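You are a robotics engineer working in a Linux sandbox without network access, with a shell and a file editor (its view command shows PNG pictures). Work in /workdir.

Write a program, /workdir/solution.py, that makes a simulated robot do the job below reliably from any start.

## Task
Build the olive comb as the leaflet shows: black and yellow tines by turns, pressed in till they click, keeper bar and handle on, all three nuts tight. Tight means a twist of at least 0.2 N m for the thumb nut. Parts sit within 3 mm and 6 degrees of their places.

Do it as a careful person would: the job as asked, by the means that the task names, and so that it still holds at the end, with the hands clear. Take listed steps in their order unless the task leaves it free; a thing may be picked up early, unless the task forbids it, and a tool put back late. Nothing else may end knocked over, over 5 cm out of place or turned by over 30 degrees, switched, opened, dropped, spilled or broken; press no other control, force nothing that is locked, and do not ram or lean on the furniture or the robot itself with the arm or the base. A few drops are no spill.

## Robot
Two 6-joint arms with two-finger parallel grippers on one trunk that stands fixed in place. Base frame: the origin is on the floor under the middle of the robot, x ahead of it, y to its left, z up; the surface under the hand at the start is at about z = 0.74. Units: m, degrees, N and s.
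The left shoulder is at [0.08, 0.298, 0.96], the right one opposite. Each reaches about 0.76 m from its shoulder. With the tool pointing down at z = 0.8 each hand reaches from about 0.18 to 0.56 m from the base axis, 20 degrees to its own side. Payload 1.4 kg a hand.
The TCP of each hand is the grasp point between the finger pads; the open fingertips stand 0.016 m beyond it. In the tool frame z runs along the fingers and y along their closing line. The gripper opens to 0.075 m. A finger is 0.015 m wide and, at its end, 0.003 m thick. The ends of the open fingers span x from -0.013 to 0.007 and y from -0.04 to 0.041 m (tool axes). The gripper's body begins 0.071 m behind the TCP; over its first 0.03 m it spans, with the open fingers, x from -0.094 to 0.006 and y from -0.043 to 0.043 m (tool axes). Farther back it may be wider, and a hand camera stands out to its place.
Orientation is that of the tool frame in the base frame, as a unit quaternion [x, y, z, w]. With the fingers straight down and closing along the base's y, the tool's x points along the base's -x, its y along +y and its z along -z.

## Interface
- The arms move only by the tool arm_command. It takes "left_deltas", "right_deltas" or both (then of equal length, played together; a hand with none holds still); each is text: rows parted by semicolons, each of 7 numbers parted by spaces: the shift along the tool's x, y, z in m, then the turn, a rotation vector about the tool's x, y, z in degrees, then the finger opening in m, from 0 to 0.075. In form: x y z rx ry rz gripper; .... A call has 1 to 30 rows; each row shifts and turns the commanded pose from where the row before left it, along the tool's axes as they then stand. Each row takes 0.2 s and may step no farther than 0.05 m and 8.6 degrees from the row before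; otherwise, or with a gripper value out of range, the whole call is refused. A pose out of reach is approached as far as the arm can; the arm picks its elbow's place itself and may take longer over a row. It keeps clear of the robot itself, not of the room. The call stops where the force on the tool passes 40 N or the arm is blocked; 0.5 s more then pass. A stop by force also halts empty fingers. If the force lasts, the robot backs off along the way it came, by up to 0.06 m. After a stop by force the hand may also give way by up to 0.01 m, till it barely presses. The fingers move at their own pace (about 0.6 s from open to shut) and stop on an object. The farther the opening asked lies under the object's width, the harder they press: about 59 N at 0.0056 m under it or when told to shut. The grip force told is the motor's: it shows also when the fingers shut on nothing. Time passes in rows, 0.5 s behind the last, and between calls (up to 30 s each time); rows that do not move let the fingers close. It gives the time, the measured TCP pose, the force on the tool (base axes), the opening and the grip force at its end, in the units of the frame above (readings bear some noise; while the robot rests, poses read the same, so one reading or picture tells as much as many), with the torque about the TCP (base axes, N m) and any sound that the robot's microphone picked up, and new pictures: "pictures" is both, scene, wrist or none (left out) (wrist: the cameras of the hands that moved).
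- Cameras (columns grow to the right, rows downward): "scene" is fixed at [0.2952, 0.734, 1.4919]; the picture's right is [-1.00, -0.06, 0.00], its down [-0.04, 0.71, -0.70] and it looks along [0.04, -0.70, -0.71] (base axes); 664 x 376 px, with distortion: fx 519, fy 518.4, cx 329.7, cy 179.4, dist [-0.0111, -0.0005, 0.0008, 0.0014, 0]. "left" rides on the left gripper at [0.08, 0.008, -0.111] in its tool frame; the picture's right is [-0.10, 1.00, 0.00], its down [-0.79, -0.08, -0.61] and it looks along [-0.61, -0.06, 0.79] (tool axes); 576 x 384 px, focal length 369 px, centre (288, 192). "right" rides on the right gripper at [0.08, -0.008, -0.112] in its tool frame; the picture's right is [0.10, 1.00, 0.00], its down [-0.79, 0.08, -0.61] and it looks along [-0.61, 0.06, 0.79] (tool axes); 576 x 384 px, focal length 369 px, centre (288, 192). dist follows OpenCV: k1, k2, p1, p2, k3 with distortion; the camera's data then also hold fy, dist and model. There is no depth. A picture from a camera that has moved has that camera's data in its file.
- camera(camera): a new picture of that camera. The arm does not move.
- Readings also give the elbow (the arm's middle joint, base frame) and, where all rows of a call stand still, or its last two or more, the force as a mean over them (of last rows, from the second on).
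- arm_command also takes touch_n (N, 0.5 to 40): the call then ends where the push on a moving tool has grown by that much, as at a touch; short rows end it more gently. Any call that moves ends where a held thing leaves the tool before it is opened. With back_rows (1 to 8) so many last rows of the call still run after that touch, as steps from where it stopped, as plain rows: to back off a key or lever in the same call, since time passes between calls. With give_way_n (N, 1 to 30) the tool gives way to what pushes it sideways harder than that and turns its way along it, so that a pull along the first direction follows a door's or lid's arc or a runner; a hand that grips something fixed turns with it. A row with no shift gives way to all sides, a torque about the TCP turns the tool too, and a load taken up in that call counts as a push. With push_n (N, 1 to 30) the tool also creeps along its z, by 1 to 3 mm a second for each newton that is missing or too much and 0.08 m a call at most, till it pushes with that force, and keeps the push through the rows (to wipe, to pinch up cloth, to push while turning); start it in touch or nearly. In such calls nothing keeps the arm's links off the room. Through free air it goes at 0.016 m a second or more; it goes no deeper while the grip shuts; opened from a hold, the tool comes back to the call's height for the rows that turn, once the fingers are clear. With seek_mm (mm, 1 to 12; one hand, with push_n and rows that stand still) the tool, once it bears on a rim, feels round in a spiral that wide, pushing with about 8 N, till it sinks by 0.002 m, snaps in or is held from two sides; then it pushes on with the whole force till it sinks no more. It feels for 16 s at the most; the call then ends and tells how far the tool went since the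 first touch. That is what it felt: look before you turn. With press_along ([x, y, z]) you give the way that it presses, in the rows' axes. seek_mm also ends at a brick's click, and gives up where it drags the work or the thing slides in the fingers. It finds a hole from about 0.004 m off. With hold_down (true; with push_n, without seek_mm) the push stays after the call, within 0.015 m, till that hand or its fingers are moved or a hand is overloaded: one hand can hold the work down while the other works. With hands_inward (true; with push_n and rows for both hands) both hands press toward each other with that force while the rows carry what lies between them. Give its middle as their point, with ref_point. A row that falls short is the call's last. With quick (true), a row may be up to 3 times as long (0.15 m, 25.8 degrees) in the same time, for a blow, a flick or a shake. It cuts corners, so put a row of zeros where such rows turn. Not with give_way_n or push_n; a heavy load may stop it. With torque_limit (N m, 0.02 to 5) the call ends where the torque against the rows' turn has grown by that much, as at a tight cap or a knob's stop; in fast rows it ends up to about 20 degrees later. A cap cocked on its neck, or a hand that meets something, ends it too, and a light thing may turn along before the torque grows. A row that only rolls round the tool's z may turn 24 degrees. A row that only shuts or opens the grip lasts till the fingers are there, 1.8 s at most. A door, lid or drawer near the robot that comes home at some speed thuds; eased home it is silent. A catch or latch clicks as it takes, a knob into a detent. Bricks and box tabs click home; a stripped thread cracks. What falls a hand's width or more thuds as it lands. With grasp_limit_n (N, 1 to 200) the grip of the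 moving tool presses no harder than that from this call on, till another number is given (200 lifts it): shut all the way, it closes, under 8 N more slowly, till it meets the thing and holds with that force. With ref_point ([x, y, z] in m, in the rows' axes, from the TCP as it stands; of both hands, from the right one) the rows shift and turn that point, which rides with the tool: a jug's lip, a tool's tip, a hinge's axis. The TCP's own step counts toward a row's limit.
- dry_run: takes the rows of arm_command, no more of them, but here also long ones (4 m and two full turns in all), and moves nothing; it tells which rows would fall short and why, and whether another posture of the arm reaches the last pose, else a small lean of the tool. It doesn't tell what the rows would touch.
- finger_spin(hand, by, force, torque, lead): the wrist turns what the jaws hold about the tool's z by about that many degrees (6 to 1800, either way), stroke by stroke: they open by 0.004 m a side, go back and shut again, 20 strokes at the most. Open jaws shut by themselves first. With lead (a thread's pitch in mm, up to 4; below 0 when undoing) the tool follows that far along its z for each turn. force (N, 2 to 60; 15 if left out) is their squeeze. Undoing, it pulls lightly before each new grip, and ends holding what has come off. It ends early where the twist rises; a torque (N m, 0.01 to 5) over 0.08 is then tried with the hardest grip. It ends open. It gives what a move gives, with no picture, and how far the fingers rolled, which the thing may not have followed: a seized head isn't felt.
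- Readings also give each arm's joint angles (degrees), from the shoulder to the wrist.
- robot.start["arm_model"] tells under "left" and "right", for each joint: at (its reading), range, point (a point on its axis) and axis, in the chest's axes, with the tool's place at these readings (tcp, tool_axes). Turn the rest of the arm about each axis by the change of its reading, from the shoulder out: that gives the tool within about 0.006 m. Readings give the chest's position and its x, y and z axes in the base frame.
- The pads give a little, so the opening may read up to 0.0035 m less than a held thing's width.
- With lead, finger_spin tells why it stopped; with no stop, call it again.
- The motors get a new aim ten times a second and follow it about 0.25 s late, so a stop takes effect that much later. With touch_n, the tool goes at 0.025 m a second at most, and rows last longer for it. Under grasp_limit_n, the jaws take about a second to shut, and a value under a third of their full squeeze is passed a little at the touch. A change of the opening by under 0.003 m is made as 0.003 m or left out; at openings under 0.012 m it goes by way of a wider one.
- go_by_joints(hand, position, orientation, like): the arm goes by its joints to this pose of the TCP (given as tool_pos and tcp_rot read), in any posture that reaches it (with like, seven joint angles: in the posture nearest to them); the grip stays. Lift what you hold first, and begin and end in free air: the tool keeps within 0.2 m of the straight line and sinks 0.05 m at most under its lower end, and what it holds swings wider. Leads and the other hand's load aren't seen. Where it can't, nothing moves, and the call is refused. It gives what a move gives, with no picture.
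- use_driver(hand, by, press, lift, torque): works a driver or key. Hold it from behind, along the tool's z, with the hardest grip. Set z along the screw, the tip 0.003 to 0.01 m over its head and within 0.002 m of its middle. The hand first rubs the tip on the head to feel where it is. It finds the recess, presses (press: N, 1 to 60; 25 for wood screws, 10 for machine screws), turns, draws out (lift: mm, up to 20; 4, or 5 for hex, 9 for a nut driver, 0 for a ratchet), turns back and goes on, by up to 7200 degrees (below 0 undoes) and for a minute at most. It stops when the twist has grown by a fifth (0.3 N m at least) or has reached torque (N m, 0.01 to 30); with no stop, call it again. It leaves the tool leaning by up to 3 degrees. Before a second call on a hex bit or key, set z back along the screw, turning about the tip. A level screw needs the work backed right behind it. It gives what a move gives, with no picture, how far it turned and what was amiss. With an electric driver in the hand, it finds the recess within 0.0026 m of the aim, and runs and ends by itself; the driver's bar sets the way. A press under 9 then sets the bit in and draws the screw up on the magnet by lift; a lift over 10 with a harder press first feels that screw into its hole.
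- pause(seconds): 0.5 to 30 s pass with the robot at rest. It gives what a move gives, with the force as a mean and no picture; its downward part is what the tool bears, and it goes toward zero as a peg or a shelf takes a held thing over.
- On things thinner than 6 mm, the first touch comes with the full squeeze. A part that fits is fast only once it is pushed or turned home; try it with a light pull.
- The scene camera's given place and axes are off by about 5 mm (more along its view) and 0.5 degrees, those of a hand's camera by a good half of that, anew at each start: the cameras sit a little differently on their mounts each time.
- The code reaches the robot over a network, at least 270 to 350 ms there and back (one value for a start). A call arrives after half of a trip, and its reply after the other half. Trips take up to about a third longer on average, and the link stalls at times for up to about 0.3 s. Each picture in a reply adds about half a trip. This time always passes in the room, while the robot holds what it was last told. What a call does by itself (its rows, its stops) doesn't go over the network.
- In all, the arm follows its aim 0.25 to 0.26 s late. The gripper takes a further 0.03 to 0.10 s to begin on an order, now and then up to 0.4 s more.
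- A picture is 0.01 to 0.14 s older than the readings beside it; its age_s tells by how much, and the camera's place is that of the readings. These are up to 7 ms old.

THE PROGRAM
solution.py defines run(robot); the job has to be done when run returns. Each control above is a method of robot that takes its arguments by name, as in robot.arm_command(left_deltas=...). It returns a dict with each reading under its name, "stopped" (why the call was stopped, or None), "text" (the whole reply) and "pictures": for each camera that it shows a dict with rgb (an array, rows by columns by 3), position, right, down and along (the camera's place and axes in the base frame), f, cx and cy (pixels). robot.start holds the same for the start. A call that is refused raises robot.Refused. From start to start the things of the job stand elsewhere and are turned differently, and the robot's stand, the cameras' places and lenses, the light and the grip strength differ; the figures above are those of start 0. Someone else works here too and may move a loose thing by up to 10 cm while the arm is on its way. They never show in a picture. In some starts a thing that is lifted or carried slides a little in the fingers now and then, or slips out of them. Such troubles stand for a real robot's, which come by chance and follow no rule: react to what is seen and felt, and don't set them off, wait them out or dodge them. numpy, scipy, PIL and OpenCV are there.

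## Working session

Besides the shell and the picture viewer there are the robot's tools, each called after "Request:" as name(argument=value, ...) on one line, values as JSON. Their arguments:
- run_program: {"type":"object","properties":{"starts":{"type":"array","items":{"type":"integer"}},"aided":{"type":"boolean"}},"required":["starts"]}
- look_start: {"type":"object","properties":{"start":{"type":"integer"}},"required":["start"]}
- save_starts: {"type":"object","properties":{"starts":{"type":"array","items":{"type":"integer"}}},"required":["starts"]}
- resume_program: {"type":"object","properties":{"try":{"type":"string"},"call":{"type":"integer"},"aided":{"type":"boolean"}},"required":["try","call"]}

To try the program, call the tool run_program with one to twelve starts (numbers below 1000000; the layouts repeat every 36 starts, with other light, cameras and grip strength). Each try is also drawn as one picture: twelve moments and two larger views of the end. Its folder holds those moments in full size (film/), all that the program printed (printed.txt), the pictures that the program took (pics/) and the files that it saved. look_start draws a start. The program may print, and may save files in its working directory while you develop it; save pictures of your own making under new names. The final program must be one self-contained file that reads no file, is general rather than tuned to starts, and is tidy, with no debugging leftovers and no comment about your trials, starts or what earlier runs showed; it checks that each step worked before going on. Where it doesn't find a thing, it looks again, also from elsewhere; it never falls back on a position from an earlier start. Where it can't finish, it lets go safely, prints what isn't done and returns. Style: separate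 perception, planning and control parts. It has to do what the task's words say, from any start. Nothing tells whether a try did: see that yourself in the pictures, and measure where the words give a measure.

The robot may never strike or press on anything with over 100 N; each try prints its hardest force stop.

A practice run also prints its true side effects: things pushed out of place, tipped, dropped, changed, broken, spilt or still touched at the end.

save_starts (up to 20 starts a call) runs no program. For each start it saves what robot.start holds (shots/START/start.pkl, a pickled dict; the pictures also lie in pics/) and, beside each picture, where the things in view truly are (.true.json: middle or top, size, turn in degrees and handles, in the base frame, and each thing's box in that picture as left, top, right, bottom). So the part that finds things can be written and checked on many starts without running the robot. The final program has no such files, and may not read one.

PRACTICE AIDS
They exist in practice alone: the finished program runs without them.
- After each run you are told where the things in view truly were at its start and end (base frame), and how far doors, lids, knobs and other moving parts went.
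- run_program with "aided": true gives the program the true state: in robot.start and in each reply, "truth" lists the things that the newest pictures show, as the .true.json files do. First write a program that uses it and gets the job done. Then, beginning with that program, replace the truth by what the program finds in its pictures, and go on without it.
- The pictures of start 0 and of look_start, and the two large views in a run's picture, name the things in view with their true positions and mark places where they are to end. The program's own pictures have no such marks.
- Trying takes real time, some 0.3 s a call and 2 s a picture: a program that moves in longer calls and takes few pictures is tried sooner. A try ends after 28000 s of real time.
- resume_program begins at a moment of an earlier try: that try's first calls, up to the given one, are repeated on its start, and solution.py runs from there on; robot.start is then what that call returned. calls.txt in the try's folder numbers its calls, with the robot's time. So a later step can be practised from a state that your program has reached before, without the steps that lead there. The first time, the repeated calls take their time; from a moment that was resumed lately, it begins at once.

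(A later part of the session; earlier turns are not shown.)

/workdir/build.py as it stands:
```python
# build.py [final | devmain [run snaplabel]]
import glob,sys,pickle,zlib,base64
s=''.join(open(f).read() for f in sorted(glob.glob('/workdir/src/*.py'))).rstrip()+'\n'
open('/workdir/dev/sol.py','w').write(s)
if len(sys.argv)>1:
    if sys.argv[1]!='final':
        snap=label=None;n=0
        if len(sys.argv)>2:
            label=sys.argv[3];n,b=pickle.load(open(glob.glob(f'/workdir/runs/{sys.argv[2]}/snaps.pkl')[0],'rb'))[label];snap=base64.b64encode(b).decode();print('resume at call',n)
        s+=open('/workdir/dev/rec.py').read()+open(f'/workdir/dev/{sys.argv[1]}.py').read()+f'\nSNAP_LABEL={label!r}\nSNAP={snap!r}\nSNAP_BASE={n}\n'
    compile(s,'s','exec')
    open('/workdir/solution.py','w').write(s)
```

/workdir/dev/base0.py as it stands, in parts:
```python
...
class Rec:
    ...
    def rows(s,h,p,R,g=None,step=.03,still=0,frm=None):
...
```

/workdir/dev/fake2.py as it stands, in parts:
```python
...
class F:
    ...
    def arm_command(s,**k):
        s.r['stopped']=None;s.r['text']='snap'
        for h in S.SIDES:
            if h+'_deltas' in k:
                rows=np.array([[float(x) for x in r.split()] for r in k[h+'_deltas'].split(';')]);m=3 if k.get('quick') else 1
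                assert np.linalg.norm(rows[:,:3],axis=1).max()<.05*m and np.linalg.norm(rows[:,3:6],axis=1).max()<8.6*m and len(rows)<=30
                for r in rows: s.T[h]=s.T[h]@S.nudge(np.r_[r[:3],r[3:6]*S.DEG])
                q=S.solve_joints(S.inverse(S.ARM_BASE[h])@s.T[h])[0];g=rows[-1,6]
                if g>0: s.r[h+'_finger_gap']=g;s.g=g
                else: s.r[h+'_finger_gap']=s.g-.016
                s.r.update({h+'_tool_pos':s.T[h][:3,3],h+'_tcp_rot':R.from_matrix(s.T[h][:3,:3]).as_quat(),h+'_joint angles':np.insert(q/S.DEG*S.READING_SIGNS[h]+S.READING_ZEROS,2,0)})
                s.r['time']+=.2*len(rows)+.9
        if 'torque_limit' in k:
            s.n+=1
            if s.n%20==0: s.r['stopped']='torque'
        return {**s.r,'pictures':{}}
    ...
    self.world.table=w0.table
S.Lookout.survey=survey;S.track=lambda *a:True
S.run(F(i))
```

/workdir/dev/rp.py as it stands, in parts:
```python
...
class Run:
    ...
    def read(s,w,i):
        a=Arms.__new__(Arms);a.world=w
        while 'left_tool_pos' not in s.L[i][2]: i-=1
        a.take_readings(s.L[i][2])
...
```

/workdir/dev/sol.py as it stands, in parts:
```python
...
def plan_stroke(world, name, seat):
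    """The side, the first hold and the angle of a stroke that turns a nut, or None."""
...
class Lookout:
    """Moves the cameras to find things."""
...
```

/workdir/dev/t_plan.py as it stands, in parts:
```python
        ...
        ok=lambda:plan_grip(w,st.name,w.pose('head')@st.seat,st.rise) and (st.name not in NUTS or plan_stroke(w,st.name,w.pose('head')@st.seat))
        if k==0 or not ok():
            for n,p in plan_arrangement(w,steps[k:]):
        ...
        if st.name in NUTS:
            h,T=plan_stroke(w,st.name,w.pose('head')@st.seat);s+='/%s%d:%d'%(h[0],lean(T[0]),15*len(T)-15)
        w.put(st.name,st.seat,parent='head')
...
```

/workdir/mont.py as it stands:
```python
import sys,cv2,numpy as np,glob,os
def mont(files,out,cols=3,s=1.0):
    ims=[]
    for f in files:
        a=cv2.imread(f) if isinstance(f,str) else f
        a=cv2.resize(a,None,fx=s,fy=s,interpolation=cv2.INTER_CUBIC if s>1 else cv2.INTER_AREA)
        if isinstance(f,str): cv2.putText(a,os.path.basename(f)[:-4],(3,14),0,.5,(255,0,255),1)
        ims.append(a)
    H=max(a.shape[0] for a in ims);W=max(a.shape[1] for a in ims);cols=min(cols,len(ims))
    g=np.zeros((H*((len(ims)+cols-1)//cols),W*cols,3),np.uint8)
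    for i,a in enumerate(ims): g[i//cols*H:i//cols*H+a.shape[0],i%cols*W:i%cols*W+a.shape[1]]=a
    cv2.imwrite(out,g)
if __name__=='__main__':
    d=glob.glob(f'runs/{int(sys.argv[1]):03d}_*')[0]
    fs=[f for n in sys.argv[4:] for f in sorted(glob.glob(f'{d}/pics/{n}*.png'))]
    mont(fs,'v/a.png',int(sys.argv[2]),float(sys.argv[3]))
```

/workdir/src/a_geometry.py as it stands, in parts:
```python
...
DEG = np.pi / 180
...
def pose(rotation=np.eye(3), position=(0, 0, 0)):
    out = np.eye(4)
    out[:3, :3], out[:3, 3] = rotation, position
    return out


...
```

```bash
cd /workdir && cat src/b_shapes.py && sed -n 1,200p src/a_geometry.py
```

```text
# =============================================================================================
# Models: the shapes of the parts
# =============================================================================================

ORANGE, GREEN, YELLOW, BLACK, METAL, WOOD, REDDISH, BRIGHT, DARK, CREASE = range(10)
PLAIN = -1                      # hides what lies behind it, but its own edges are not used

SOCKET_TOP = 24 * MM
SOCKET_X = np.arange(-5, 6) * 20 * MM
RACK_TOP = 16 * MM
TINE_PEG = 11 * MM              # a tine's origin is under its collar, above the peg
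TINE_HEIGHT = {BLACK: 88 * MM, YELLOW: 66 * MM}
RACK_SLOTS = {BLACK: [shift((i - 2.5) * 36 * MM, 24 * MM, RACK_TOP) for i in range(6)],
              YELLOW: [shift((i - 2) * 36 * MM, -24 * MM, RACK_TOP) for i in range(5)]}
BAR_SEAT = shift(z=28 * MM)
HANDLE_HOLE = 68 * MM           # from the handle's middle, along its y
HANDLE_SEAT = shift(y=-62 * MM - HANDLE_HOLE)
NUT_WIDTH = 27 * MM
NUT_LOBES = 0.6 * MM            # by which its rim is not round
PITCH = 1 * MM


@dataclass(frozen=True)
class Stud:
    """A stud in the head's frame: its place, its top and the face that its nut bears on."""
    x: float
    y: float
    top: float
    seat: float


BAR_STUDS = (Stud(143 * MM, 0, 53 * MM, 40 * MM), Stud(-143 * MM, 0, 53 * MM, 40 * MM))
HANDLE_STUD = Stud(0, -62 * MM, 31.5 * MM, 19 * MM)


class Solid:
    """A convex body between two polygons that have as many corners."""

    def __init__(self, low, high, look):
        low, high = np.array(low, float) * MM, np.array(high, float) * MM
        n = len(low)
        this = np.arange(n)
        after = (this + 1) % n
        self.look = look
        self.corners = np.vstack([low, high])
        self.middle = self.corners.mean(0)
        normals = np.vstack([np.cross(high[after] - low, high - low[after]),
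                             np.cross(low, low[after]).sum(0), np.cross(high, high[after]).sum(0)])
        faces = np.vstack([(low + low[after] + high + high[after]) / 4, low.mean(0), high.mean(0)])
        self.normals = unit(normals) * np.sign(((faces - self.middle) * normals).sum(1))[:, None]
        self.offsets = (self.normals * faces).sum(1)
        self.starts = np.vstack([low, low, high])
        self.ends = np.vstack([high, low[after], high[after]])
        self.face_a = self.normals[np.tile(this, 3)]
        self.face_b = self.normals[np.r_[(this - 1) % n, [n] * n, [n + 1] * n]]


class Loop:
    """A closed line on a face; `look` says how its inside differs from its outside."""

    def __init__(self, points, look, facing=1):
        self.look = look
        self.starts = np.array(points, float) * MM
        self.ends = np.roll(self.starts, -1, 0)
        self.middle = self.starts.mean(0)
        self.face_a = np.tile([0.0, 0.0, facing], (len(self.starts), 1))
        self.face_b = -self.face_a


class Shape:
    """Solids and loops, and probes: points that should (+) or should not (-) show a colour.

    Edges under the height `shaded` are lost in the thing's own shadow.
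    """

    def __init__(self, solids, loops=(), probes=(), shaded=-np.inf):
        parts = [*solids, *loops]
        counts = [len(part.starts) for part in parts]
        self.solids = solids
        self.probes = [(np.array(points, float) * MM, look, w) for points, look, w in probes]
        self.starts = np.vstack([part.starts for part in parts])
        self.ends = np.vstack([part.ends for part in parts])
        self.face_a = np.vstack([part.face_a for part in parts])
        self.face_b = np.vstack([part.face_b for part in parts])
        self.middles = np.repeat([part.middle for part in parts], counts, 0)
        self.looks = np.repeat([part.look for part in parts], counts)
        self.looks[np.maximum(self.starts, self.ends)[:, 2] < shaded * MM] = PLAIN
        self.is_loop = np.repeat([isinstance(part, Loop) for part in parts], counts)
        self.corners = np.vstack([solid.corners for solid in solids])
        self.normals = np.vstack([solid.normals for solid in solids])
        self.offsets = np.concatenate([solid.offsets for solid in solids])
        self.first_faces = np.cumsum([0] + [len(solid.offsets) for solid in solids[:-1]])
        self.solid_looks = np.array([solid.look for solid in solids])
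        self.centre = (self.corners.min(0) + self.corners.max(0)) / 2
        self.radius = length(self.corners - self.centre).max()

    def cloud(self):
        """Points along all edges and just under all faces, a few millimetres apart."""
        edges = [np.linspace(a, b, int(length(b - a) / (5 * MM)) + 2)
                 for a, b in zip(self.starts, self.ends)]
        lattice = np.array(grid(*(np.arange(high - 0.1 * MM, low, -10 * MM) for low, high
                                  in zip(self.corners.min(0), self.corners.max(0)))))
        skin = lattice[abs(self.distance(lattice) + 4 * MM) < 4 * MM]
        return thinned(np.vstack([self.corners, *edges, skin]), 4 * MM)

    def distance(self, points):
        """How far points lie outside the shape, at least; below zero inside it."""
        beyond = points @ self.normals.T - self.offsets
        return np.maximum.reduceat(beyond, self.first_faces, -1).min(-1)

    def cast(self, eye, points):
        """The share of the way from the eye to each point at which it meets the shape, and the
        look of what it meets."""
        shares, looks = np.full(len(points), np.inf), np.full(len(points), PLAIN)
        near = length(np.cross(unit(points - eye), self.centre - eye)) < self.radius
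        if near.any():
            slope = (points[near] - eye) @ self.normals.T + 1e-15
            crossing = (self.offsets - self.normals @ eye) / slope
            enter = np.maximum.reduceat(np.where(slope < 0, crossing, 0), self.first_faces, 1)
            leave = np.minimum.reduceat(np.where(slope > 0, crossing, 9), self.first_faces, 1)
            enter[enter >= leave] = np.inf
            shares[near], looks[near] = enter.min(1), self.solid_looks[enter.argmin(1)]
        return shares, looks

    def outline(self, eye, spacing):
        """Points on silhouettes and facing loops, an angle apart: places, outward ways, edges."""
        sight = eye - self.starts
        front_a, front_b = (sight * self.face_a).sum(1) > 0, (sight * self.face_b).sum(1) > 0
        edges = np.flatnonzero((front_a != front_b) & (self.looks != PLAIN)
                               & (front_a | ~self.is_loop))
        angles = length(unit(sight[edges]) - unit(eye - self.ends[edges]))
        passed = np.r_[0, np.cumsum(angles)]
        marks = np.arange(spacing / 2, passed[-1], spacing)
        index = np.searchsorted(passed, marks) - 1
        edges, share = edges[index], (marks - passed[index]) / angles[index]
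        along = self.ends[edges] - self.starts[edges]
        points = self.starts[edges] + share[:, None] * along
        outward = unit(np.cross(along, points - eye))
        outward *= np.sign(((points - self.middles[edges]) * outward).sum(1))[:, None]
        return points, outward, edges


def thinned(points, spacing):
    return points[np.unique(np.floor(points / spacing), axis=0, return_index=True)[1]]


def level(corners, z):
    return [(x, y, z) for x, y in corners]


def rectangle(x0, x1, y0, y1, z):
    return level([(x0, y0), (x1, y0), (x1, y1), (x0, y1)], z)


def circle(x, y, z, radius):
    angles = np.arange(12) * 30 * DEG
    radius = radius * 1.015         # as wide, on average, as the true circle
    return level(zip(x + radius * np.cos(angles), y + radius * np.sin(angles)), z)


def box(x0, x1, y0, y1, z0, z1, look=PLAIN):
    return Solid(rectangle(x0, x1, y0, y1, z0), rectangle(x0, x1, y0, y1, z1), look)


def cone(x, y, z0, z1, r0, r1, look=PLAIN):
    return Solid(circle(x, y, z0, r0), circle(x, y, z1, r1), look)


def grid(xs, ys, zs):
    return list(itertools.product(xs, ys, zs))


def head_shape():
    """The origin is on the table under the middle socket; the neck points along -y."""
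    web = [(-50.6, -17), (50.6, -17), (16, -60), (-16, -60)]
    solids = [box(-159.3, 159.3, -17, 17, 0.8, 11.2, ORANGE),
              box(-16, 16, -85.8, -17, 0.8, 7, ORANGE),
              Solid(level(web, 0.8), level(web, 5.7), ORANGE)]
    loops = []
    for s in (1, -1):
        solids += [box(s * 127.4, s * 158.5, -12.4, 12.4, 11, 27.7, ORANGE),
                   box(s * 11, s * 16, -85.8, -17, 7, 16, ORANGE)]
        loops += [Loop(rectangle(s * 127.4, s * 158.5, -12.4, 12.4, 27.7), CREASE),
                  Loop(rectangle(s * 11, s * 16, -85.8, -19, 16), CREASE)]
    for stud in (*BAR_STUDS, HANDLE_STUD):
        solids.append(cone(stud.x / MM, stud.y / MM, 7, stud.top / MM, 3, 3))
    for x in SOCKET_X / MM:
        solids.append(cone(x, 0, 11, 24, 9.1, 9.1, ORANGE))
        loops += [Loop(circle(x, 0, 24, 9.1), CREASE), Loop(circle(x, 0, 22.4, 4.1), DARK)]
    along = np.linspace(-150, 150, 11)
    inside = grid(along, (-9, 9), [8]) + grid((-11, 11), (-30, -45, -60, -76), [7])
    around = (grid(along, [36], [8]) + grid((-150, -110, -70, 70, 110, 150), [-36], [8])
              + grid((-178, 178), (-9, 9), [8]) + grid((-34, 34), [-76], [7]))
    return Shape(solids, loops, [(inside, ORANGE, 1), (around, ORANGE, -1)])


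def rack_shape():
    inside = grid(np.linspace(-100, 100, 6), (-38, 0, 38), [16])
    around = grid((-90, -30, 30, 90), (-68, 68), [8]) + grid((-130, 130), (-30, 0, 30), [8])
    return Shape([box(-112, 112, -48, 48, 0, 16)],
                 [Loop(rectangle(-112.1, 112.1, -48.1, 48.1, 16), CREASE)],
                 [(inside, WOOD, 1), (around, WOOD, -1)])


def tine_shape(colour):
    top = TINE_HEIGHT[colour] / MM
    solids = [cone(0, 0, -TINE_PEG / MM, 0, 3.8, 3.8, colour), cone(0, 0, 0, 4.3, 7.6, 7.6, colour),
              cone(0, 0, 4.3, top - 22, 4.7, 4.7, colour),
              cone(0, 0, top - 22, top, 4.7, 2.3, colour)]
    return Shape(solids, [], [(grid([0], [0], np.linspace(3, top - 10, 6)), colour, 0.25)])


def bar_shape():
    holes = [(x, 6) for x in SOCKET_X / MM] + [(stud.x / MM, 3.7) for stud in BAR_STUDS]
    loops = [Loop(rectangle(-160, 160, -12, 12, 12), BRIGHT)]
    loops += [Loop(circle(x, 0, 12, radius), DARK) for x, radius in holes]
    inside = (grid((-154, -132, -116, 116, 132, 154), (-5, 5), [12])
              + grid(range(-90, 91, 20), (-7, 7), [12]))
    around = grid(np.linspace(-150, 150, 9), (-28, 28), [8]) + grid((-172, 172), (-6, 0, 6), [10])
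    return Shape([box(-160, 160, -12, 12, 0, 12)], loops,
                 [(inside, METAL, 1), (around, METAL, -1)])


def handle_shape():
    section = [(-8.7, -13), (8.7, -13), (13, -8.7), (13, 8.7), (8.7, 13), (-8.7, 13), (-13, 8.7),
               (-13, -8.7)]
    rings = [[(x * size, y, 13 + z * size) for x, z in section]
             for y, size in ((-92, 0.68), (-87.7, 1), (33.7, 1), (38, 0.68))]
    grip = [Solid(a, b, WOOD) for a, b in itertools.pairwise(rings)]
    loops = [Loop(rectangle(-10, 10, 38, 92, 19.1), BRIGHT),
             Loop(circle(0, HANDLE_HOLE / MM, 19.1, 3.55), DARK)]
    along = np.linspace(-82, 28, 6)
    around = grid((-29, 29), along, [13]) + grid((-5, 5), (-110, 56), [13])
    return Shape([*grip, box(-10, 10, 36, 92, 7, 19.1)], loops,
                 [(grid((-5, 5), along, [13]), WOOD, 0.7), (around, WOOD, -0.9),
                  (grid((-4, 4), (48, 58, 82), [19]), METAL, 0.3),
                  (grid((-24, 24), (58, 82), [13]), METAL, -0.3)], shaded=8)


def nut_shape():
    return Shape([cone(0, 0, 0, 4.7, 6, 6), cone(0, 0, 4.7, 17, 13.1, 13.1, GREEN)],
                 [Loop(circle(0, 0, 17, 3.1), DARK)],
                 [(circle(0, 0, 12, 8), GREEN, 1), (circle(0, 0, 11, 25), GREEN, -2)])


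def leaflet_shape():
    """A sheet that leans on its stand, known by the three rows of combs that are drawn on it."""
    def strokes(middles):
        return [(x + along, -96.5 + 0.451 * (up - 0.2 * along), 0.892 * (up - 0.2 * along))
                for x, up in middles for along in (-36, -12, 12, 36)]

    drawn = [(0, 216), (133, 216), (-133, 120), (0, 120), (133, 120), (-133, 46), (0, 46)]
    blank = [(x, up + 24) for x, up in drawn] + [(x, up - 28) for x, up in drawn]
    return Shape([Solid(rectangle(-210, 210, -96.5, 96.5, 0), rectangle(-210, 210, 35, 40, 265),
                        PLAIN)], [],
                 [(strokes([(-133, 216)]), ORANGE, 0.4), (strokes(drawn), REDDISH, 0.6),
                  (strokes(blank), REDDISH, -0.6)])


@functools.lru_cache(maxsize=None)
def hand_shape(gap_mm, stroke_mm=0):
    """Fingers, gripper body, wrist motor and camera, in the tool's frame.

    With a stroke, the fingers fill all the room that they pass through as they open by that much.
    """
    camera = [[(x, y, z) for x, z in ((89, -105), (102, -122), (85, -136), (71, -118))]
              for y in (-20, 20)]
    solids = [box(-94, 6, -43, 43, -101, -70), cone(-44, 0, -240, -101, 36, 36),
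              Solid(*camera, PLAIN), box(-10, 80, -12, 12, -130, -114)]
    sections = [(16, -6.5, 3), (-12, -28, 7.5), (-40, -54, 19), (-56, -88, 25), (-70, -88, 28)]
    for s in (1, -1):
        rings = [rectangle(back, 6.3, s * gap_mm / 2, s * ((gap_mm + stroke_mm) / 2 + thick), z)
                 for z, back, thick in sections]
        solids += [Solid(a, b, PLAIN) for a, b in itertools.pairwise(rings)]
    return Shape(solids)


# A finger's outline as its own camera sees it, from the outer flank over the tip to the back edge;
# y counts from the pad.
FINGER_OUTLINE = np.array([[6.47, 24.6, -54], [6.08, 7.47, -11.91], [6.2, 2.55, 15.32],
                           [4.77, 0.26, 15.9], [-7.64, -0.37, 12.4], [-47.34, 1.99, -32.43]]) * MM

TINES = {f"{word} tine {i + 1}": colour for word, colour in (("yellow", YELLOW), ("black", BLACK))
         for i in range(len(RACK_SLOTS[colour]))}
NUTS = ("nut 1", "nut 2", "nut 3")
SHAPES = {"head": head_shape(), "rack": rack_shape(), "bar": bar_shape(), "handle": handle_shape(),
          "leaflet": leaflet_shape(), **{name: nut_shape() for name in NUTS},
          **{name: tine_shape(colour) for name, colour in TINES.items()}}
LYING = {name: shift(z=7.5 * MM) @ turn(y=np.pi / 2 + 4.5 * MM / TINE_HEIGHT[TINES[name]])
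         if name in TINES else np.eye(4) for name in SHAPES}     # how each thing rests on the table


"""Build the olive comb: yellow tines, black tines, keeper bar, two nuts, handle, last nut.

The file has five parts.
  Models      poses, the arm's kinematics and the shapes of the parts
  Perception  fits the shapes to the pictures, and calibrates the arms as it does so
  Planning    grasps, places on the table and collision-free paths
  Control     rows for the arms, with the joints' friction taken out
  Job         the leaflet's steps, each of them checked
Poses are 4 x 4 matrices. Lengths are metres, but the drawings of the shapes are in millimetres.
"""
import contextlib
import copy
import functools
import itertools
from dataclasses import dataclass

import cv2
import numpy as np
from scipy.ndimage import gaussian_filter1d
from scipy.spatial import cKDTree
from scipy.spatial.transform import Rotation

MM = 1e-3
DEG = np.pi / 180
TABLE_Z = 0.74
SIDES = ("left", "right")
OTHER = {"left": "right", "right": "left"}


class Trouble(Exception):
    """A step did not work out."""


class Lost(Trouble):
    """A thing is not where it was taken to be."""

    def __init__(self, name):
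        super().__init__(f"the {name} is not where it was")
        self.name = name


# =============================================================================================
# Models: poses
# =============================================================================================

def pose(rotation=np.eye(3), position=(0, 0, 0)):
    out = np.eye(4)
    out[:3, :3], out[:3, 3] = rotation, position
    return out


def shift(x=0.0, y=0.0, z=0.0):
    return pose(position=(x, y, z))


def turn(x=0.0, y=0.0, z=0.0):
    """The pose that a rotation vector stands for."""
    return pose(cv2.Rodrigues(np.array([x, y, z], float))[0])


def nudge(six):
    """The pose of a shift and a rotation vector."""
    return shift(*six[:3]) @ turn(*six[3:])


def rotation_vector(frame):
    return Rotation.from_matrix(frame[..., :3, :3]).as_rotvec()


def inverse(frame):
    return np.linalg.inv(frame)


def apply(frame, points):
    """Points (n x 3) as one pose, or each of a stack of poses, moves them."""
    return points @ np.swapaxes(frame[..., :3, :3], -1, -2) + frame[..., None, :3, 3]


def length(vectors):
    return np.linalg.norm(vectors, axis=-1)


def unit(vectors):
    return vectors / np.maximum(length(vectors), 1e-12)[..., None]


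def wrap(angle, period=2 * np.pi):
    return (angle + period / 2) % period - period / 2


def on_table(x, y, yaw):
    """One pose, or a stack of poses, flat on the table."""
    x, y, yaw = np.broadcast_arrays(x, y, yaw)
    out = np.zeros(x.shape + (4, 4)) + shift(z=TABLE_Z)
    out[..., 0, 0] = out[..., 1, 1] = np.cos(yaw)
    out[..., 1, 0], out[..., 0, 1] = np.sin(yaw), -np.sin(yaw)
    out[..., 0, 3], out[..., 1, 3] = x, y
    return out


def yaw_of(frame):
    return np.arctan2(frame[..., 1, 0], frame[..., 0, 0])


def tilt_of(frame):
    return np.arccos(np.clip(frame[..., 2, 2], -1, 1))


def between(start, end, shares):
    """Poses along the straight way from one pose to another."""
    spin = rotation_vector(inverse(start) @ end)
    way = end[:3, 3] - start[:3, 3]
    return np.array([shift(*(way * s)) @ start @ turn(*(spin * s)) for s in shares])


def hinge_twists(points, axes):
    """The twists (6 x n: velocity at the origin, spin) of unit turns about lines."""
    return np.c_[np.cross(points, axes), axes].T


def frame_twists(frame):
    """The twists (6 x 6) of unit shifts along, and unit turns about, a frame's axes."""
    shifts = np.vstack([frame[:3, :3], np.zeros((3, 3))])
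    return np.hstack([shifts, hinge_twists(frame[:3, 3], frame[:3, :3].T)])


def from_axes(axes, position):
    """The pose with the proper rotation that is nearest to three rounded axes."""
    u, _, vt = np.linalg.svd(np.transpose(axes))
    return pose(u @ vt, position)


# =============================================================================================
# Models: the arm
# =============================================================================================

ARM_BASE = {"left": shift(0.06, 0.3, 0.96), "right": shift(0.06, -0.3, 0.96)}
READING_SIGNS = {"left": np.array([-1, 1, 1, 1, 1, 1]), "right": np.array([1, 1, 1, 1, -1, -1])}
READING_ZEROS = np.array([0, 0, 90, 90, 90, 0])
JOINT_LOW = np.array([-120, -60, -88, -178, -88, -118]) * DEG
JOINT_HIGH = np.array([120, 118, 85, -2, 88, 118]) * DEG
JOINT_AXES = np.array([[0, 0, 1], [0, 1, 0], [0, 1, 0], [0, 1, 0], [1, 0, 0], [0, 0, 1.0]])
LINKS = np.array([[0, 0, 0], [20, 0, 0], [0, 0, 264], [245, 0, 60], [0, 0, -74], [0, 0, 0]]) * MM
FINGERS_DOWN = turn(y=np.pi)
WRIST_TO_TOOL = FINGERS_DOWN @ shift(0.044, 0, 0.1663)
CAMERA_MOUNT = {
    "left": from_axes([[-0.0974, 0.9953, 0], [-0.7872, -0.077, -0.6119], [-0.609, -0.0597, 0.791]],
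                      (0.0802, 0.0081, -0.1118)),
    "right": from_axes([[0.0974, 0.9953, 0], [-0.7872, 0.077, -0.6119], [-0.609, 0.0597, 0.791]],
                       (0.0802, -0.0081, -0.1118)),
}


def link_frames(joints):
    """The frames after each joint, and then the tool's, from the arm's base."""
    frames = [np.eye(4)]
    for link, axis, angle in zip(LINKS, JOINT_AXES, joints):
        frames.append(frames[-1] @ pose(cv2.Rodrigues(axis * angle)[0], link))
    return np.array(frames[1:] + [frames[-1] @ WRIST_TO_TOOL])


def joint_twists(frames):
    axes = np.einsum("nij,nj->ni", frames[:6, :3, :3], JOINT_AXES)
    return hinge_twists(frames[:6, :3, 3], axes)


def solve_joints(tools):
    """Joint angles for tool poses (from the arm's base), and the reach that is left over."""
    wrist = tools @ inverse(WRIST_TO_TOOL)
    x, y, z = np.moveaxis(wrist[..., :3, 3], -1, 0)
    swing = np.arctan2(y, x)
    rest = on_table(0, 0, -swing)[..., :3, :3] @ wrist[..., :3, :3]
    pitch = np.arctan2(rest[..., 0, 2], rest[..., 2, 2])
    sway = -np.arcsin(np.clip(rest[..., 1, 2], -1, 1))
    roll = np.arctan2(rest[..., 1, 0], rest[..., 1, 1])
    ahead = np.hypot(x, y) - LINKS[1, 0] - LINKS[4, 2] * np.sin(pitch)
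    up = z - LINKS[4, 2] * np.cos(pitch)
    upper, fore, span = length(LINKS[2]), length(LINKS[3]), np.hypot(ahead, up)
    bend = np.arccos(np.clip((span**2 - upper**2 - fore**2) / (2 * upper * fore), -1, 1))
    shoulder = np.arctan2(ahead, up) - np.arctan2(fore * np.sin(bend), upper + fore * np.cos(bend))
    elbow = bend - np.arctan2(LINKS[3, 0], LINKS[3, 2])
    joints = np.stack([swing, shoulder, elbow, pitch - shoulder - elbow, sway, roll], -1)
    return joints, upper + fore - span


def sag_loads(joints):
    """Roughly the torques (N m) of the arm's own weight on shoulder and elbow."""
    shoulder, elbow = joints[..., 1], joints[..., 2]
    on_elbow = 4.2 * np.cos(shoulder + elbow - 0.24)
    return np.stack([7.2 * np.sin(shoulder) + on_elbow, on_elbow], -1)


def leaning(heading, lean, cant=0.0):
    """The tool's orientation when it points down, and ahead by `lean` towards `heading`.

    The closing line stays level, unless `cant` turns the tool about its own x axis.
    """
    return turn(z=heading) @ turn(y=-lean) @ FINGERS_DOWN @ turn(x=cant)
```

```bash
cd /workdir && export OMP_NUM_THREADS=1 && python - <<'E'
s=open('dev/t_plan.py').read()
s=s.replace("if k==0 or not ok():","if k==0 or st.name=='handle' or not ok():")
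s=s.replace("h,T=plan_stroke(w,st.name,w.pose('head')@st.seat);s+='/%s%d:%d'%(h[0],lean(T[0]),15*len(T)-15)","h,T,sp=plan_stroke(w,st.name,w.pose('head')@st.seat);s+='/%s%d:%d'%(h[0],lean(T),round(sp/DEG))")
open('dev/t_plan.py','w').write(s)
s=open('dev/fake2.py').read()
s=s.replace("""                else: s.r[h+'_finger_gap']=s.g-.016""","""                else: s.r[h+'_finger_gap']=s.g-.016 if abs(s.g-.036)>1e-4 else .0265""")
s=s.replace("S.Lookout.survey=survey;S.track=lambda *a:True","S.Lookout.survey=survey;S.track=lambda *a:True;S.recognise=lambda *a:True;S.height_over_seat=lambda *a:0.0")
s=s.replace("s.r['stopped']=None;s.r['text']='snap'","s.r['stopped']=None;s.r['text']='snap';s.r['left_ft_torque']=s.r['right_ft_torque']=[0,0,.4]")
open('dev/fake2.py','w').write(s)
E
python build.py x4 && (time python dev/fake2.py 0) 2>&1 | tail; grep -E "SNAP|TROUBLE|PLAN|GAVE|Trace|Error|real" /tmp/out.txt | head -50
```

```text
GAVE UP the nut 1 does not get tight

real	3m10.902s
user	3m3.544s
sys	0m5.744s
[0 0] SNAP surveyed
[0 0] SNAP yellow tine 5
[0 0]   PLAN ((head (0.303 -0.042 110))) cpu 14.90
[26 63] SNAP yellow tine 4
[37 89] SNAP yellow tine 3
[48 114] SNAP yellow tine 2
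[59 140] SNAP yellow tine 1
[72 171] SNAP black tine 6
[83 194] SNAP black tine 5
[94 218] SNAP black tine 4
[105 243] SNAP black tine 3
[116 269] SNAP black tine 2
[127 295] SNAP black tine 1
[138 320] SNAP bar
[158 367] SNAP nut 1
[407 911] TROUBLE the nut 1 does not get tight ['tighten']
[407 911] SNAP trouble407
[407 911]   PLAN () cpu 7.20
[681 1488] TROUBLE the nut 1 does not get tight ['tighten']
[681 1488] SNAP trouble681
[681 1488]   PLAN () cpu 7.76
[955 2064] TROUBLE the nut 1 does not get tight ['tighten']
[955 2064] SNAP trouble955
[955 2064]   PLAN () cpu 5.36
[1229 2641] TROUBLE the nut 1 does not get tight ['tighten']
[1229 2641] SNAP trouble1229
[1229 2641]   PLAN () cpu 5.20
[1503 3218] TROUBLE the nut 1 does not get tight ['tighten']
[1503 3218] SNAP trouble1503
[1503 3218]   PLAN () cpu 5.45
[1777 3794] TROUBLE the nut 1 does not get tight ['tighten']
[1777 3794] SNAP trouble1777
[1777 3794]   PLAN () cpu 6.15
[2051 4371] TROUBLE the nut 1 does not get tight ['tighten']
[2051 4371] SNAP trouble2051
[2051 4371]   PLAN () cpu 5.39
[2325 4948] TROUBLE the nut 1 does not get tight ['tighten']
[2325 4948] SNAP trouble2325
[2325 4948] GAVE UP the nut 1 does not get tight
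[2327 4956] real time 188.76 cpu 189.08 pictures 139
```

```bash
cd /workdir && export OMP_NUM_THREADS=1 && python - <<'E'
s=open('dev/fake2.py').read()
s=s.replace("if s.n%20==0: s.r['stopped']='torque'","if s.n>=20: s.r['stopped']='torque'\n        if abs(getattr(s,'g',0)-.043)<1e-4: s.n=0")
open('dev/fake2.py','w').write(s)
E
(python dev/t_plan.py "range(18,36)" v/b.png > /tmp/plan_b.txt 2>&1 &) ; (time python dev/fake2.py 0) 2>&1 | tail; grep -E "SNAP|TROUBLE|PLAN|GAVE|Trace|Error|real" /tmp/out.txt | tail -12; python dev/t_plan.py "range(0,18)" v/a.png > /tmp/plan_a.txt 2>&1; cat /tmp/plan_a.txt /tmp/plan_b.txt
```

```text
GAVE UP the nut 1 does not get tight

real	8m35.680s
user	8m17.942s
sys	0m4.662s
[2250 4925] SNAP trouble2250
[2250 4925]   PLAN () cpu 5.92
[2690 5881] TROUBLE the nut 1 does not get tight ['tighten']
[2690 5881] SNAP trouble2690
[2690 5881]   PLAN () cpu 6.23
[3130 6837] TROUBLE the nut 1 does not get tight ['tighten']
[3130 6837] SNAP trouble3130
[3130 6837]   PLAN () cpu 7.88
[3570 7793] TROUBLE the nut 1 does not get tight ['tighten']
[3570 7793] SNAP trouble3570
[3570 7793] GAVE UP the nut 1 does not get tight
[3572 7801] real time 514.32 cpu 502.46 pictures 364
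Still running in the background as job /tmp/bash_jobs.1000/99adac4a46da (pid 4191).
```

```bash
cd /workdir && grep -n "SNAP nut 1" /tmp/out.txt; awk '/SNAP nut 1/{f=1} f' /tmp/out.txt | sed 's/bias.*F/F/' | grep -v -E "track|glide|travel" | head -40
```

```text
243:[158 367] SNAP nut 1
[158 367] SNAP nut 1
[158 367] > take nut 1 (1 4 20)
[159 372]   TEXT  snap
[161 376]   TEXT  snap
[163 378]   TEXT  snap
[163 378] > insert head (0.143 0.000 0) 0.0130 0.0100
[164 382]   TEXT  snap
[166 386]   TEXT  snap
[168 389]   TEXT  snap
[168 389] > let_go head (0.143 0.000 0)
[169 390]   TEXT  snap
[170 395]   TEXT  snap
[172 398]   TEXT  snap
[173 399]   TEXT  snap
[174 403]   TEXT  snap
[175 405]   TEXT  snap
[176 407]   TEXT  snap
[177 409]   TEXT  snap
[178 413]   TEXT  snap
[179 414]   TEXT  snap
[180 416]   TEXT  snap
[181 418]   TEXT  snap
[182 422]   TEXT  snap
[183 423]   TEXT  snap
[184 426]   TEXT  snap
[185 427]   TEXT  snap
[186 431]   TEXT  snap
[187 432]   TEXT  snap
[188 439]   TEXT  snap
[190 442]   TEXT  snap
[191 443]   TEXT  snap
[192 447]   TEXT  snap
[193 449]   TEXT  snap
[194 451]   TEXT  snap
[195 452]   TEXT  snap
[196 456]   TEXT  snap
[197 458]   TEXT  snap
[198 460]   TEXT  snap
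[199 462]   TEXT  snap
[200 466]   TEXT  snap
```

```bash
cd /workdir && cat /tmp/plan_a.txt /tmp/plan_b.txt; grep -n -m8 -E "torque|wring|twist" /tmp/out.txt
```

```text
 0 [head L66 0.30,-0.04,110] yR22 yL22 bL14 bL30 bR0 nR30/r0:120 nR30/r10:120 hR0 nR0/r0:120 25s
 1 [head R1 0.39,-0.03,-50] yL22 yL22 bL22 bL30 bR0 nR20/r0:120 nR0/r0:120 hR0 nR0/l0:120 24s
 2 [head R8 0.35,-0.14,110] yR30 yL22 bR30 bL30 bR0 nR30/r0:120 nR20/r0:120 hR0 nR20/r0:120 25s
 3 [bar R1 0.41,-0.30,-40] [handle R16 0.51,-0.07,-140] [head R4 0.39,-0.06,-59] yL22 yL30 bL30 bL30 bR0 nR30/r0:120 nR10/r0:120 hR10 nR30/r30:120 27s
 4 [bar R1 0.48,-0.34,-160] [handle R1 0.40,-0.24,-120] [nut 3 R5 0.65,-0.41,0] [head R2 0.43,-0.08,-59] yL22 yL38 bL30 bL38 bR0 nR30/r0:120 nR10/r0:120 hR0 nR30/r30:120 28s
 5 [handle R1 0.42,-0.06,20] [nut 2 R4 0.52,-0.01,0] [nut 3 R3 0.27,0.04,0] [head L9 0.42,0.25,100] yL22 yL22 bL14 bL6 bL24 nL0/l10:120 nR30/l0:120 hL10 nL20/l0:120 27s
 6 [nut 2 R7 0.58,-0.19,0] [head R23 0.48,0.06,-120] yL22 yL22 bL14 bL14 bR24 nR20/r53:120 nL30/l10:60 hR20 nR20/l30:120 24s
 7 [bar R0 0.57,-0.24,-100] [handle R8 0.35,-0.29,180] [head L2 0.42,-0.05,-59] yR30 yL30 bL30 bL38 bR0 nR0/r0:120 nR0/l53:120 hR0 nR0/r30:120 24s
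 8 [bar R0 0.58,-0.17,119] [nut 1 R6 0.41,-0.17,0] [head L4 0.48,0.03,-120] yL22 yL22 bL14 bL22 bR24 nR30/r53:120 nL30/l10:60 hR10 nR20/l30:120 22s
 9 [bar L5 0.54,0.01,140] [nut 3 R5 0.64,-0.31,0] [head L64 0.64,0.19,80] [head L49 0.41,-0.12,90] yL38 yL22 bR56 bL6 bL24 nR20/r10:120 nR30/r10:120 hR10 nR30/r0:120 25s
10 [nut 1 R5 0.58,0.00,0] [head L4 0.52,0.06,-100] yL22 yL22 bL6 bL30 bL24 nR30/r53:120 nL30/l0:60 hR0 nR30/l30:120 22s
11 [handle R1 0.32,0.10,40] [head R1 0.31,-0.03,-50] yL22 yL22 bL30 bL14 bR0 nR0/r0:120 nR0/r0:120 hL0 nR0/l0:120 25s
12 [bar R1 0.47,-0.20,59] [head R61 0.36,-0.11,90] yR30 yL22 bR38 bL6 bR0 nR30/r0:120 nR20/r10:120 hR0 nR0/r0:120 25s
13 [head R2 0.35,-0.07,-59] yR22 yL22 bR22 bL30 bR0 nR0/r0:120 nR0/r0:120 hR10 nR0/l0:120 28s
14 [bar R4 0.55,-0.58,0] [handle R25 0.57,-0.43,140] [nut 1 R7 0.47,-0.18,0] [nut 2 R7 0.47,-0.25,0] [nut 3 R6 0.42,-0.10,0] [head R4 0.50,-0.37,-120] yR22 yR30 bR22 bR46 bR24 nR0/r10:120 nR0/r10:120 hR0 nR0/r30:120 31s
15 [nut 1 R7 0.59,-0.32,0] [nut 3 R7 0.47,-0.14,0] [head L46 0.37,-0.09,100] yL30 yL22 bL30 bL6 bR0 nR20/r0:120 nR0/r10:120 hR10 nR20/r0:120 28s
16 [handle R18 0.37,0.16,20] [head R11 0.37,-0.02,119] yL22 yL22 bL22 bL30 bL24 nR0/r0:120 nR0/r10:120 hL10 nR0/l0:120 30s
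17 [handle R1 0.46,-0.17,180] [head L2 0.32,-0.06,110] yR22 yL22 bL22 bL30 bR0 nR0/r0:120 nR0/r10:120 hR0 nR0/r0:120 26s
18 [head L13 0.60,0.07,70] yL38 yL30 bL38 bL38 [bar R3 0.55,-0.45,0] [head R29 0.42,-0.23,90] bR24 nR0/r0:120 nR0/r0:120 FAIL the handle cannot be brought to its place 94s
19 [head L1 0.34,-0.03,119] yR30 yL22 bL22 bL30 bL24 nR0/r0:120 nR0/r10:120 hR10 nR0/r0:120 30s
20 [nut 3 R2 0.49,-0.03,0] [head L6 0.44,0.08,-120] yL22 yL22 bL6 bL6 bR24 nR20/l0:120 nL20/l0:120 hR10 nR20/l30:120 26s
21 [bar L4 0.64,0.28,0] [head L3 0.41,-0.09,-59] yR22 yR38 bR22 bL38 bL24 nR10/r0:120 nR0/r0:120 hR0 nR20/r30:120 23s
22 [bar R1 0.37,-0.01,80] [handle R22 0.45,-0.08,180] [nut 3 R3 0.35,0.14,0] [head L5 0.44,0.23,-80] yL22 yL22 bL14 bL14 bL0 nR30/l0:120 nL0/l10:120 hL30 nR30/l30:120 28s
23 yR38 yL30 bR38 bL38 FAIL the bar cannot be brought to its place 72s
24 [bar R1 0.47,-0.31,59] [handle R12 0.55,-0.44,100] [nut 1 R7 0.55,-0.34,0] [nut 3 R5 0.65,-0.26,0] [head R13 0.39,-0.14,90] yR38 yL22 bR46 bL6 bR0 nR30/r0:120 nR0/r10:120 hR10 nR30/r0:120 31s
25 [handle R1 0.37,-0.09,20] [nut 1 R3 0.29,0.03,0] [nut 2 R2 0.47,-0.07,0] [head L66 0.42,0.18,90] yR22 yL22 bL14 bL6 bL24 nL0/l10:120 nR0/l0:120 hL10 nL20/l0:120 24s
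26 [bar R1 0.47,-0.03,119] [handle R1 0.39,-0.33,-120] [nut 1 R6 0.37,-0.21,0] [head R4 0.42,-0.06,-59] yR30 yL30 bL30 bL38 bL24 nR0/r0:120 nR30/r0:120 hR10 nR20/r30:120 22s
27 [handle R22 0.42,-0.04,100] [head L66 0.27,0.21,90] yL22 yL22 bL6 bL6 bL0 nL30/l10:120 nR20/l0:120 hL10 nR30/l0:120 27s
28 [handle R1 0.43,-0.16,-160] [nut 1 R5 0.51,-0.33,0] [nut 2 R4 0.33,0.22,0] [nut 3 R5 0.61,-0.28,0] [head L3 0.43,0.08,-140] yL22 yL22 bL6 bL14 bR24 nR0/l10:120 nL10/l10:120 hL30 nR20/l30:120 27s
29 [nut 1 R6 0.32,0.06,0] [head L2 0.43,0.12,-109] yL22 yL22 bL6 bL6 bL24 nR30/l0:120 nL0/l0:120 hR10 nR20/l30:120 31s
30 [nut 1 R7 0.58,-0.31,0] [nut 3 R5 0.50,-0.44,0] [head R4 0.45,0.01,-59] yL22 yL30 bL6 bL30 bR0 nR30/r10:60 nR20/l53:120 hR0 nR0/r30:120 31s
31 [bar R1 0.50,-0.36,0] [nut 3 R5 0.47,-0.26,0] [head L45 0.37,-0.13,90] yR30 yL22 bR22 bL6 bR0 nR20/r0:120 nR30/r10:120 hR0 nR0/r0:120 29s
32 [bar R3 0.54,-0.48,180] [nut 2 R5 0.52,-0.36,0] [head R14 0.49,-0.18,-59] [head R65 0.41,-0.23,90] yR30 yL30 bR38 bL30 bR24 nR30/r0:120 nR30/r0:120 hR10 nR0/r0:120 40s
33 [handle R18 0.48,0.00,0] [nut 1 R2 0.40,-0.05,0] [nut 2 R5 0.50,-0.17,0] [head L11 0.37,0.16,100] yL22 yL22 bL6 bL6 bL24 nL0/l10:120 nR0/l0:120 hL10 nR30/l0:120 26s
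34 [bar R1 0.45,-0.30,0] [nut 3 R5 0.32,-0.15,0] [head L12 0.34,0.11,90] yL22 yL22 bL6 bL6 bR24 nL0/l10:120 nR30/l0:120 [handle R1 0.42,-0.05,-19] hL10 FAIL the nut 2 cannot be brought to its place 67s
35 [handle L24 0.53,0.43,80] [head L66 0.42,0.17,40] yL22 yL22 bL6 bL6 bL24 nL20/l0:120 nR0/l10:120 hL10 nR30/l0:120 26s
360:[266 618]   TEXT torque snap
361:[266 618] > wring 2.0922
364:[268 620] > twist right
365:[268 620] < twist 0.4000
367:[269 622] < wring False
376:[277 641]   TEXT torque snap
377:[277 641] > wring 2.0936
380:[279 644] > twist right
```

```bash
cd /workdir && export OMP_NUM_THREADS=1 && python - <<'E'
s=open('dev/fake2.py').read()
s=s.replace("                for r in rows: s.T[h]","                if 'torque_limit' in k and s.n>=19: rows=rows[:1]\n                for r in rows: s.T[h]")
open('dev/fake2.py','w').write(s)
E
(time python dev/fake2.py 0) 2>&1 | tail; grep -E "SNAP|TROUBLE|PLAN|GAVE|Trace|Error|real" /tmp/out.txt | tail -12
```

```text
done

real	1m3.701s
user	1m1.596s
sys	0m1.834s
[83 194] SNAP black tine 5
[94 218] SNAP black tine 4
[105 243] SNAP black tine 3
[116 269] SNAP black tine 2
[127 295] SNAP black tine 1
[138 320] SNAP bar
[158 367] SNAP nut 1
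[273 627] SNAP nut 3
[391 891] SNAP handle
[391 891]   PLAN () cpu 4.81
[405 923] SNAP nut 2
[520 1184] real time 62.30 cpu 63.25 pictures 90
```

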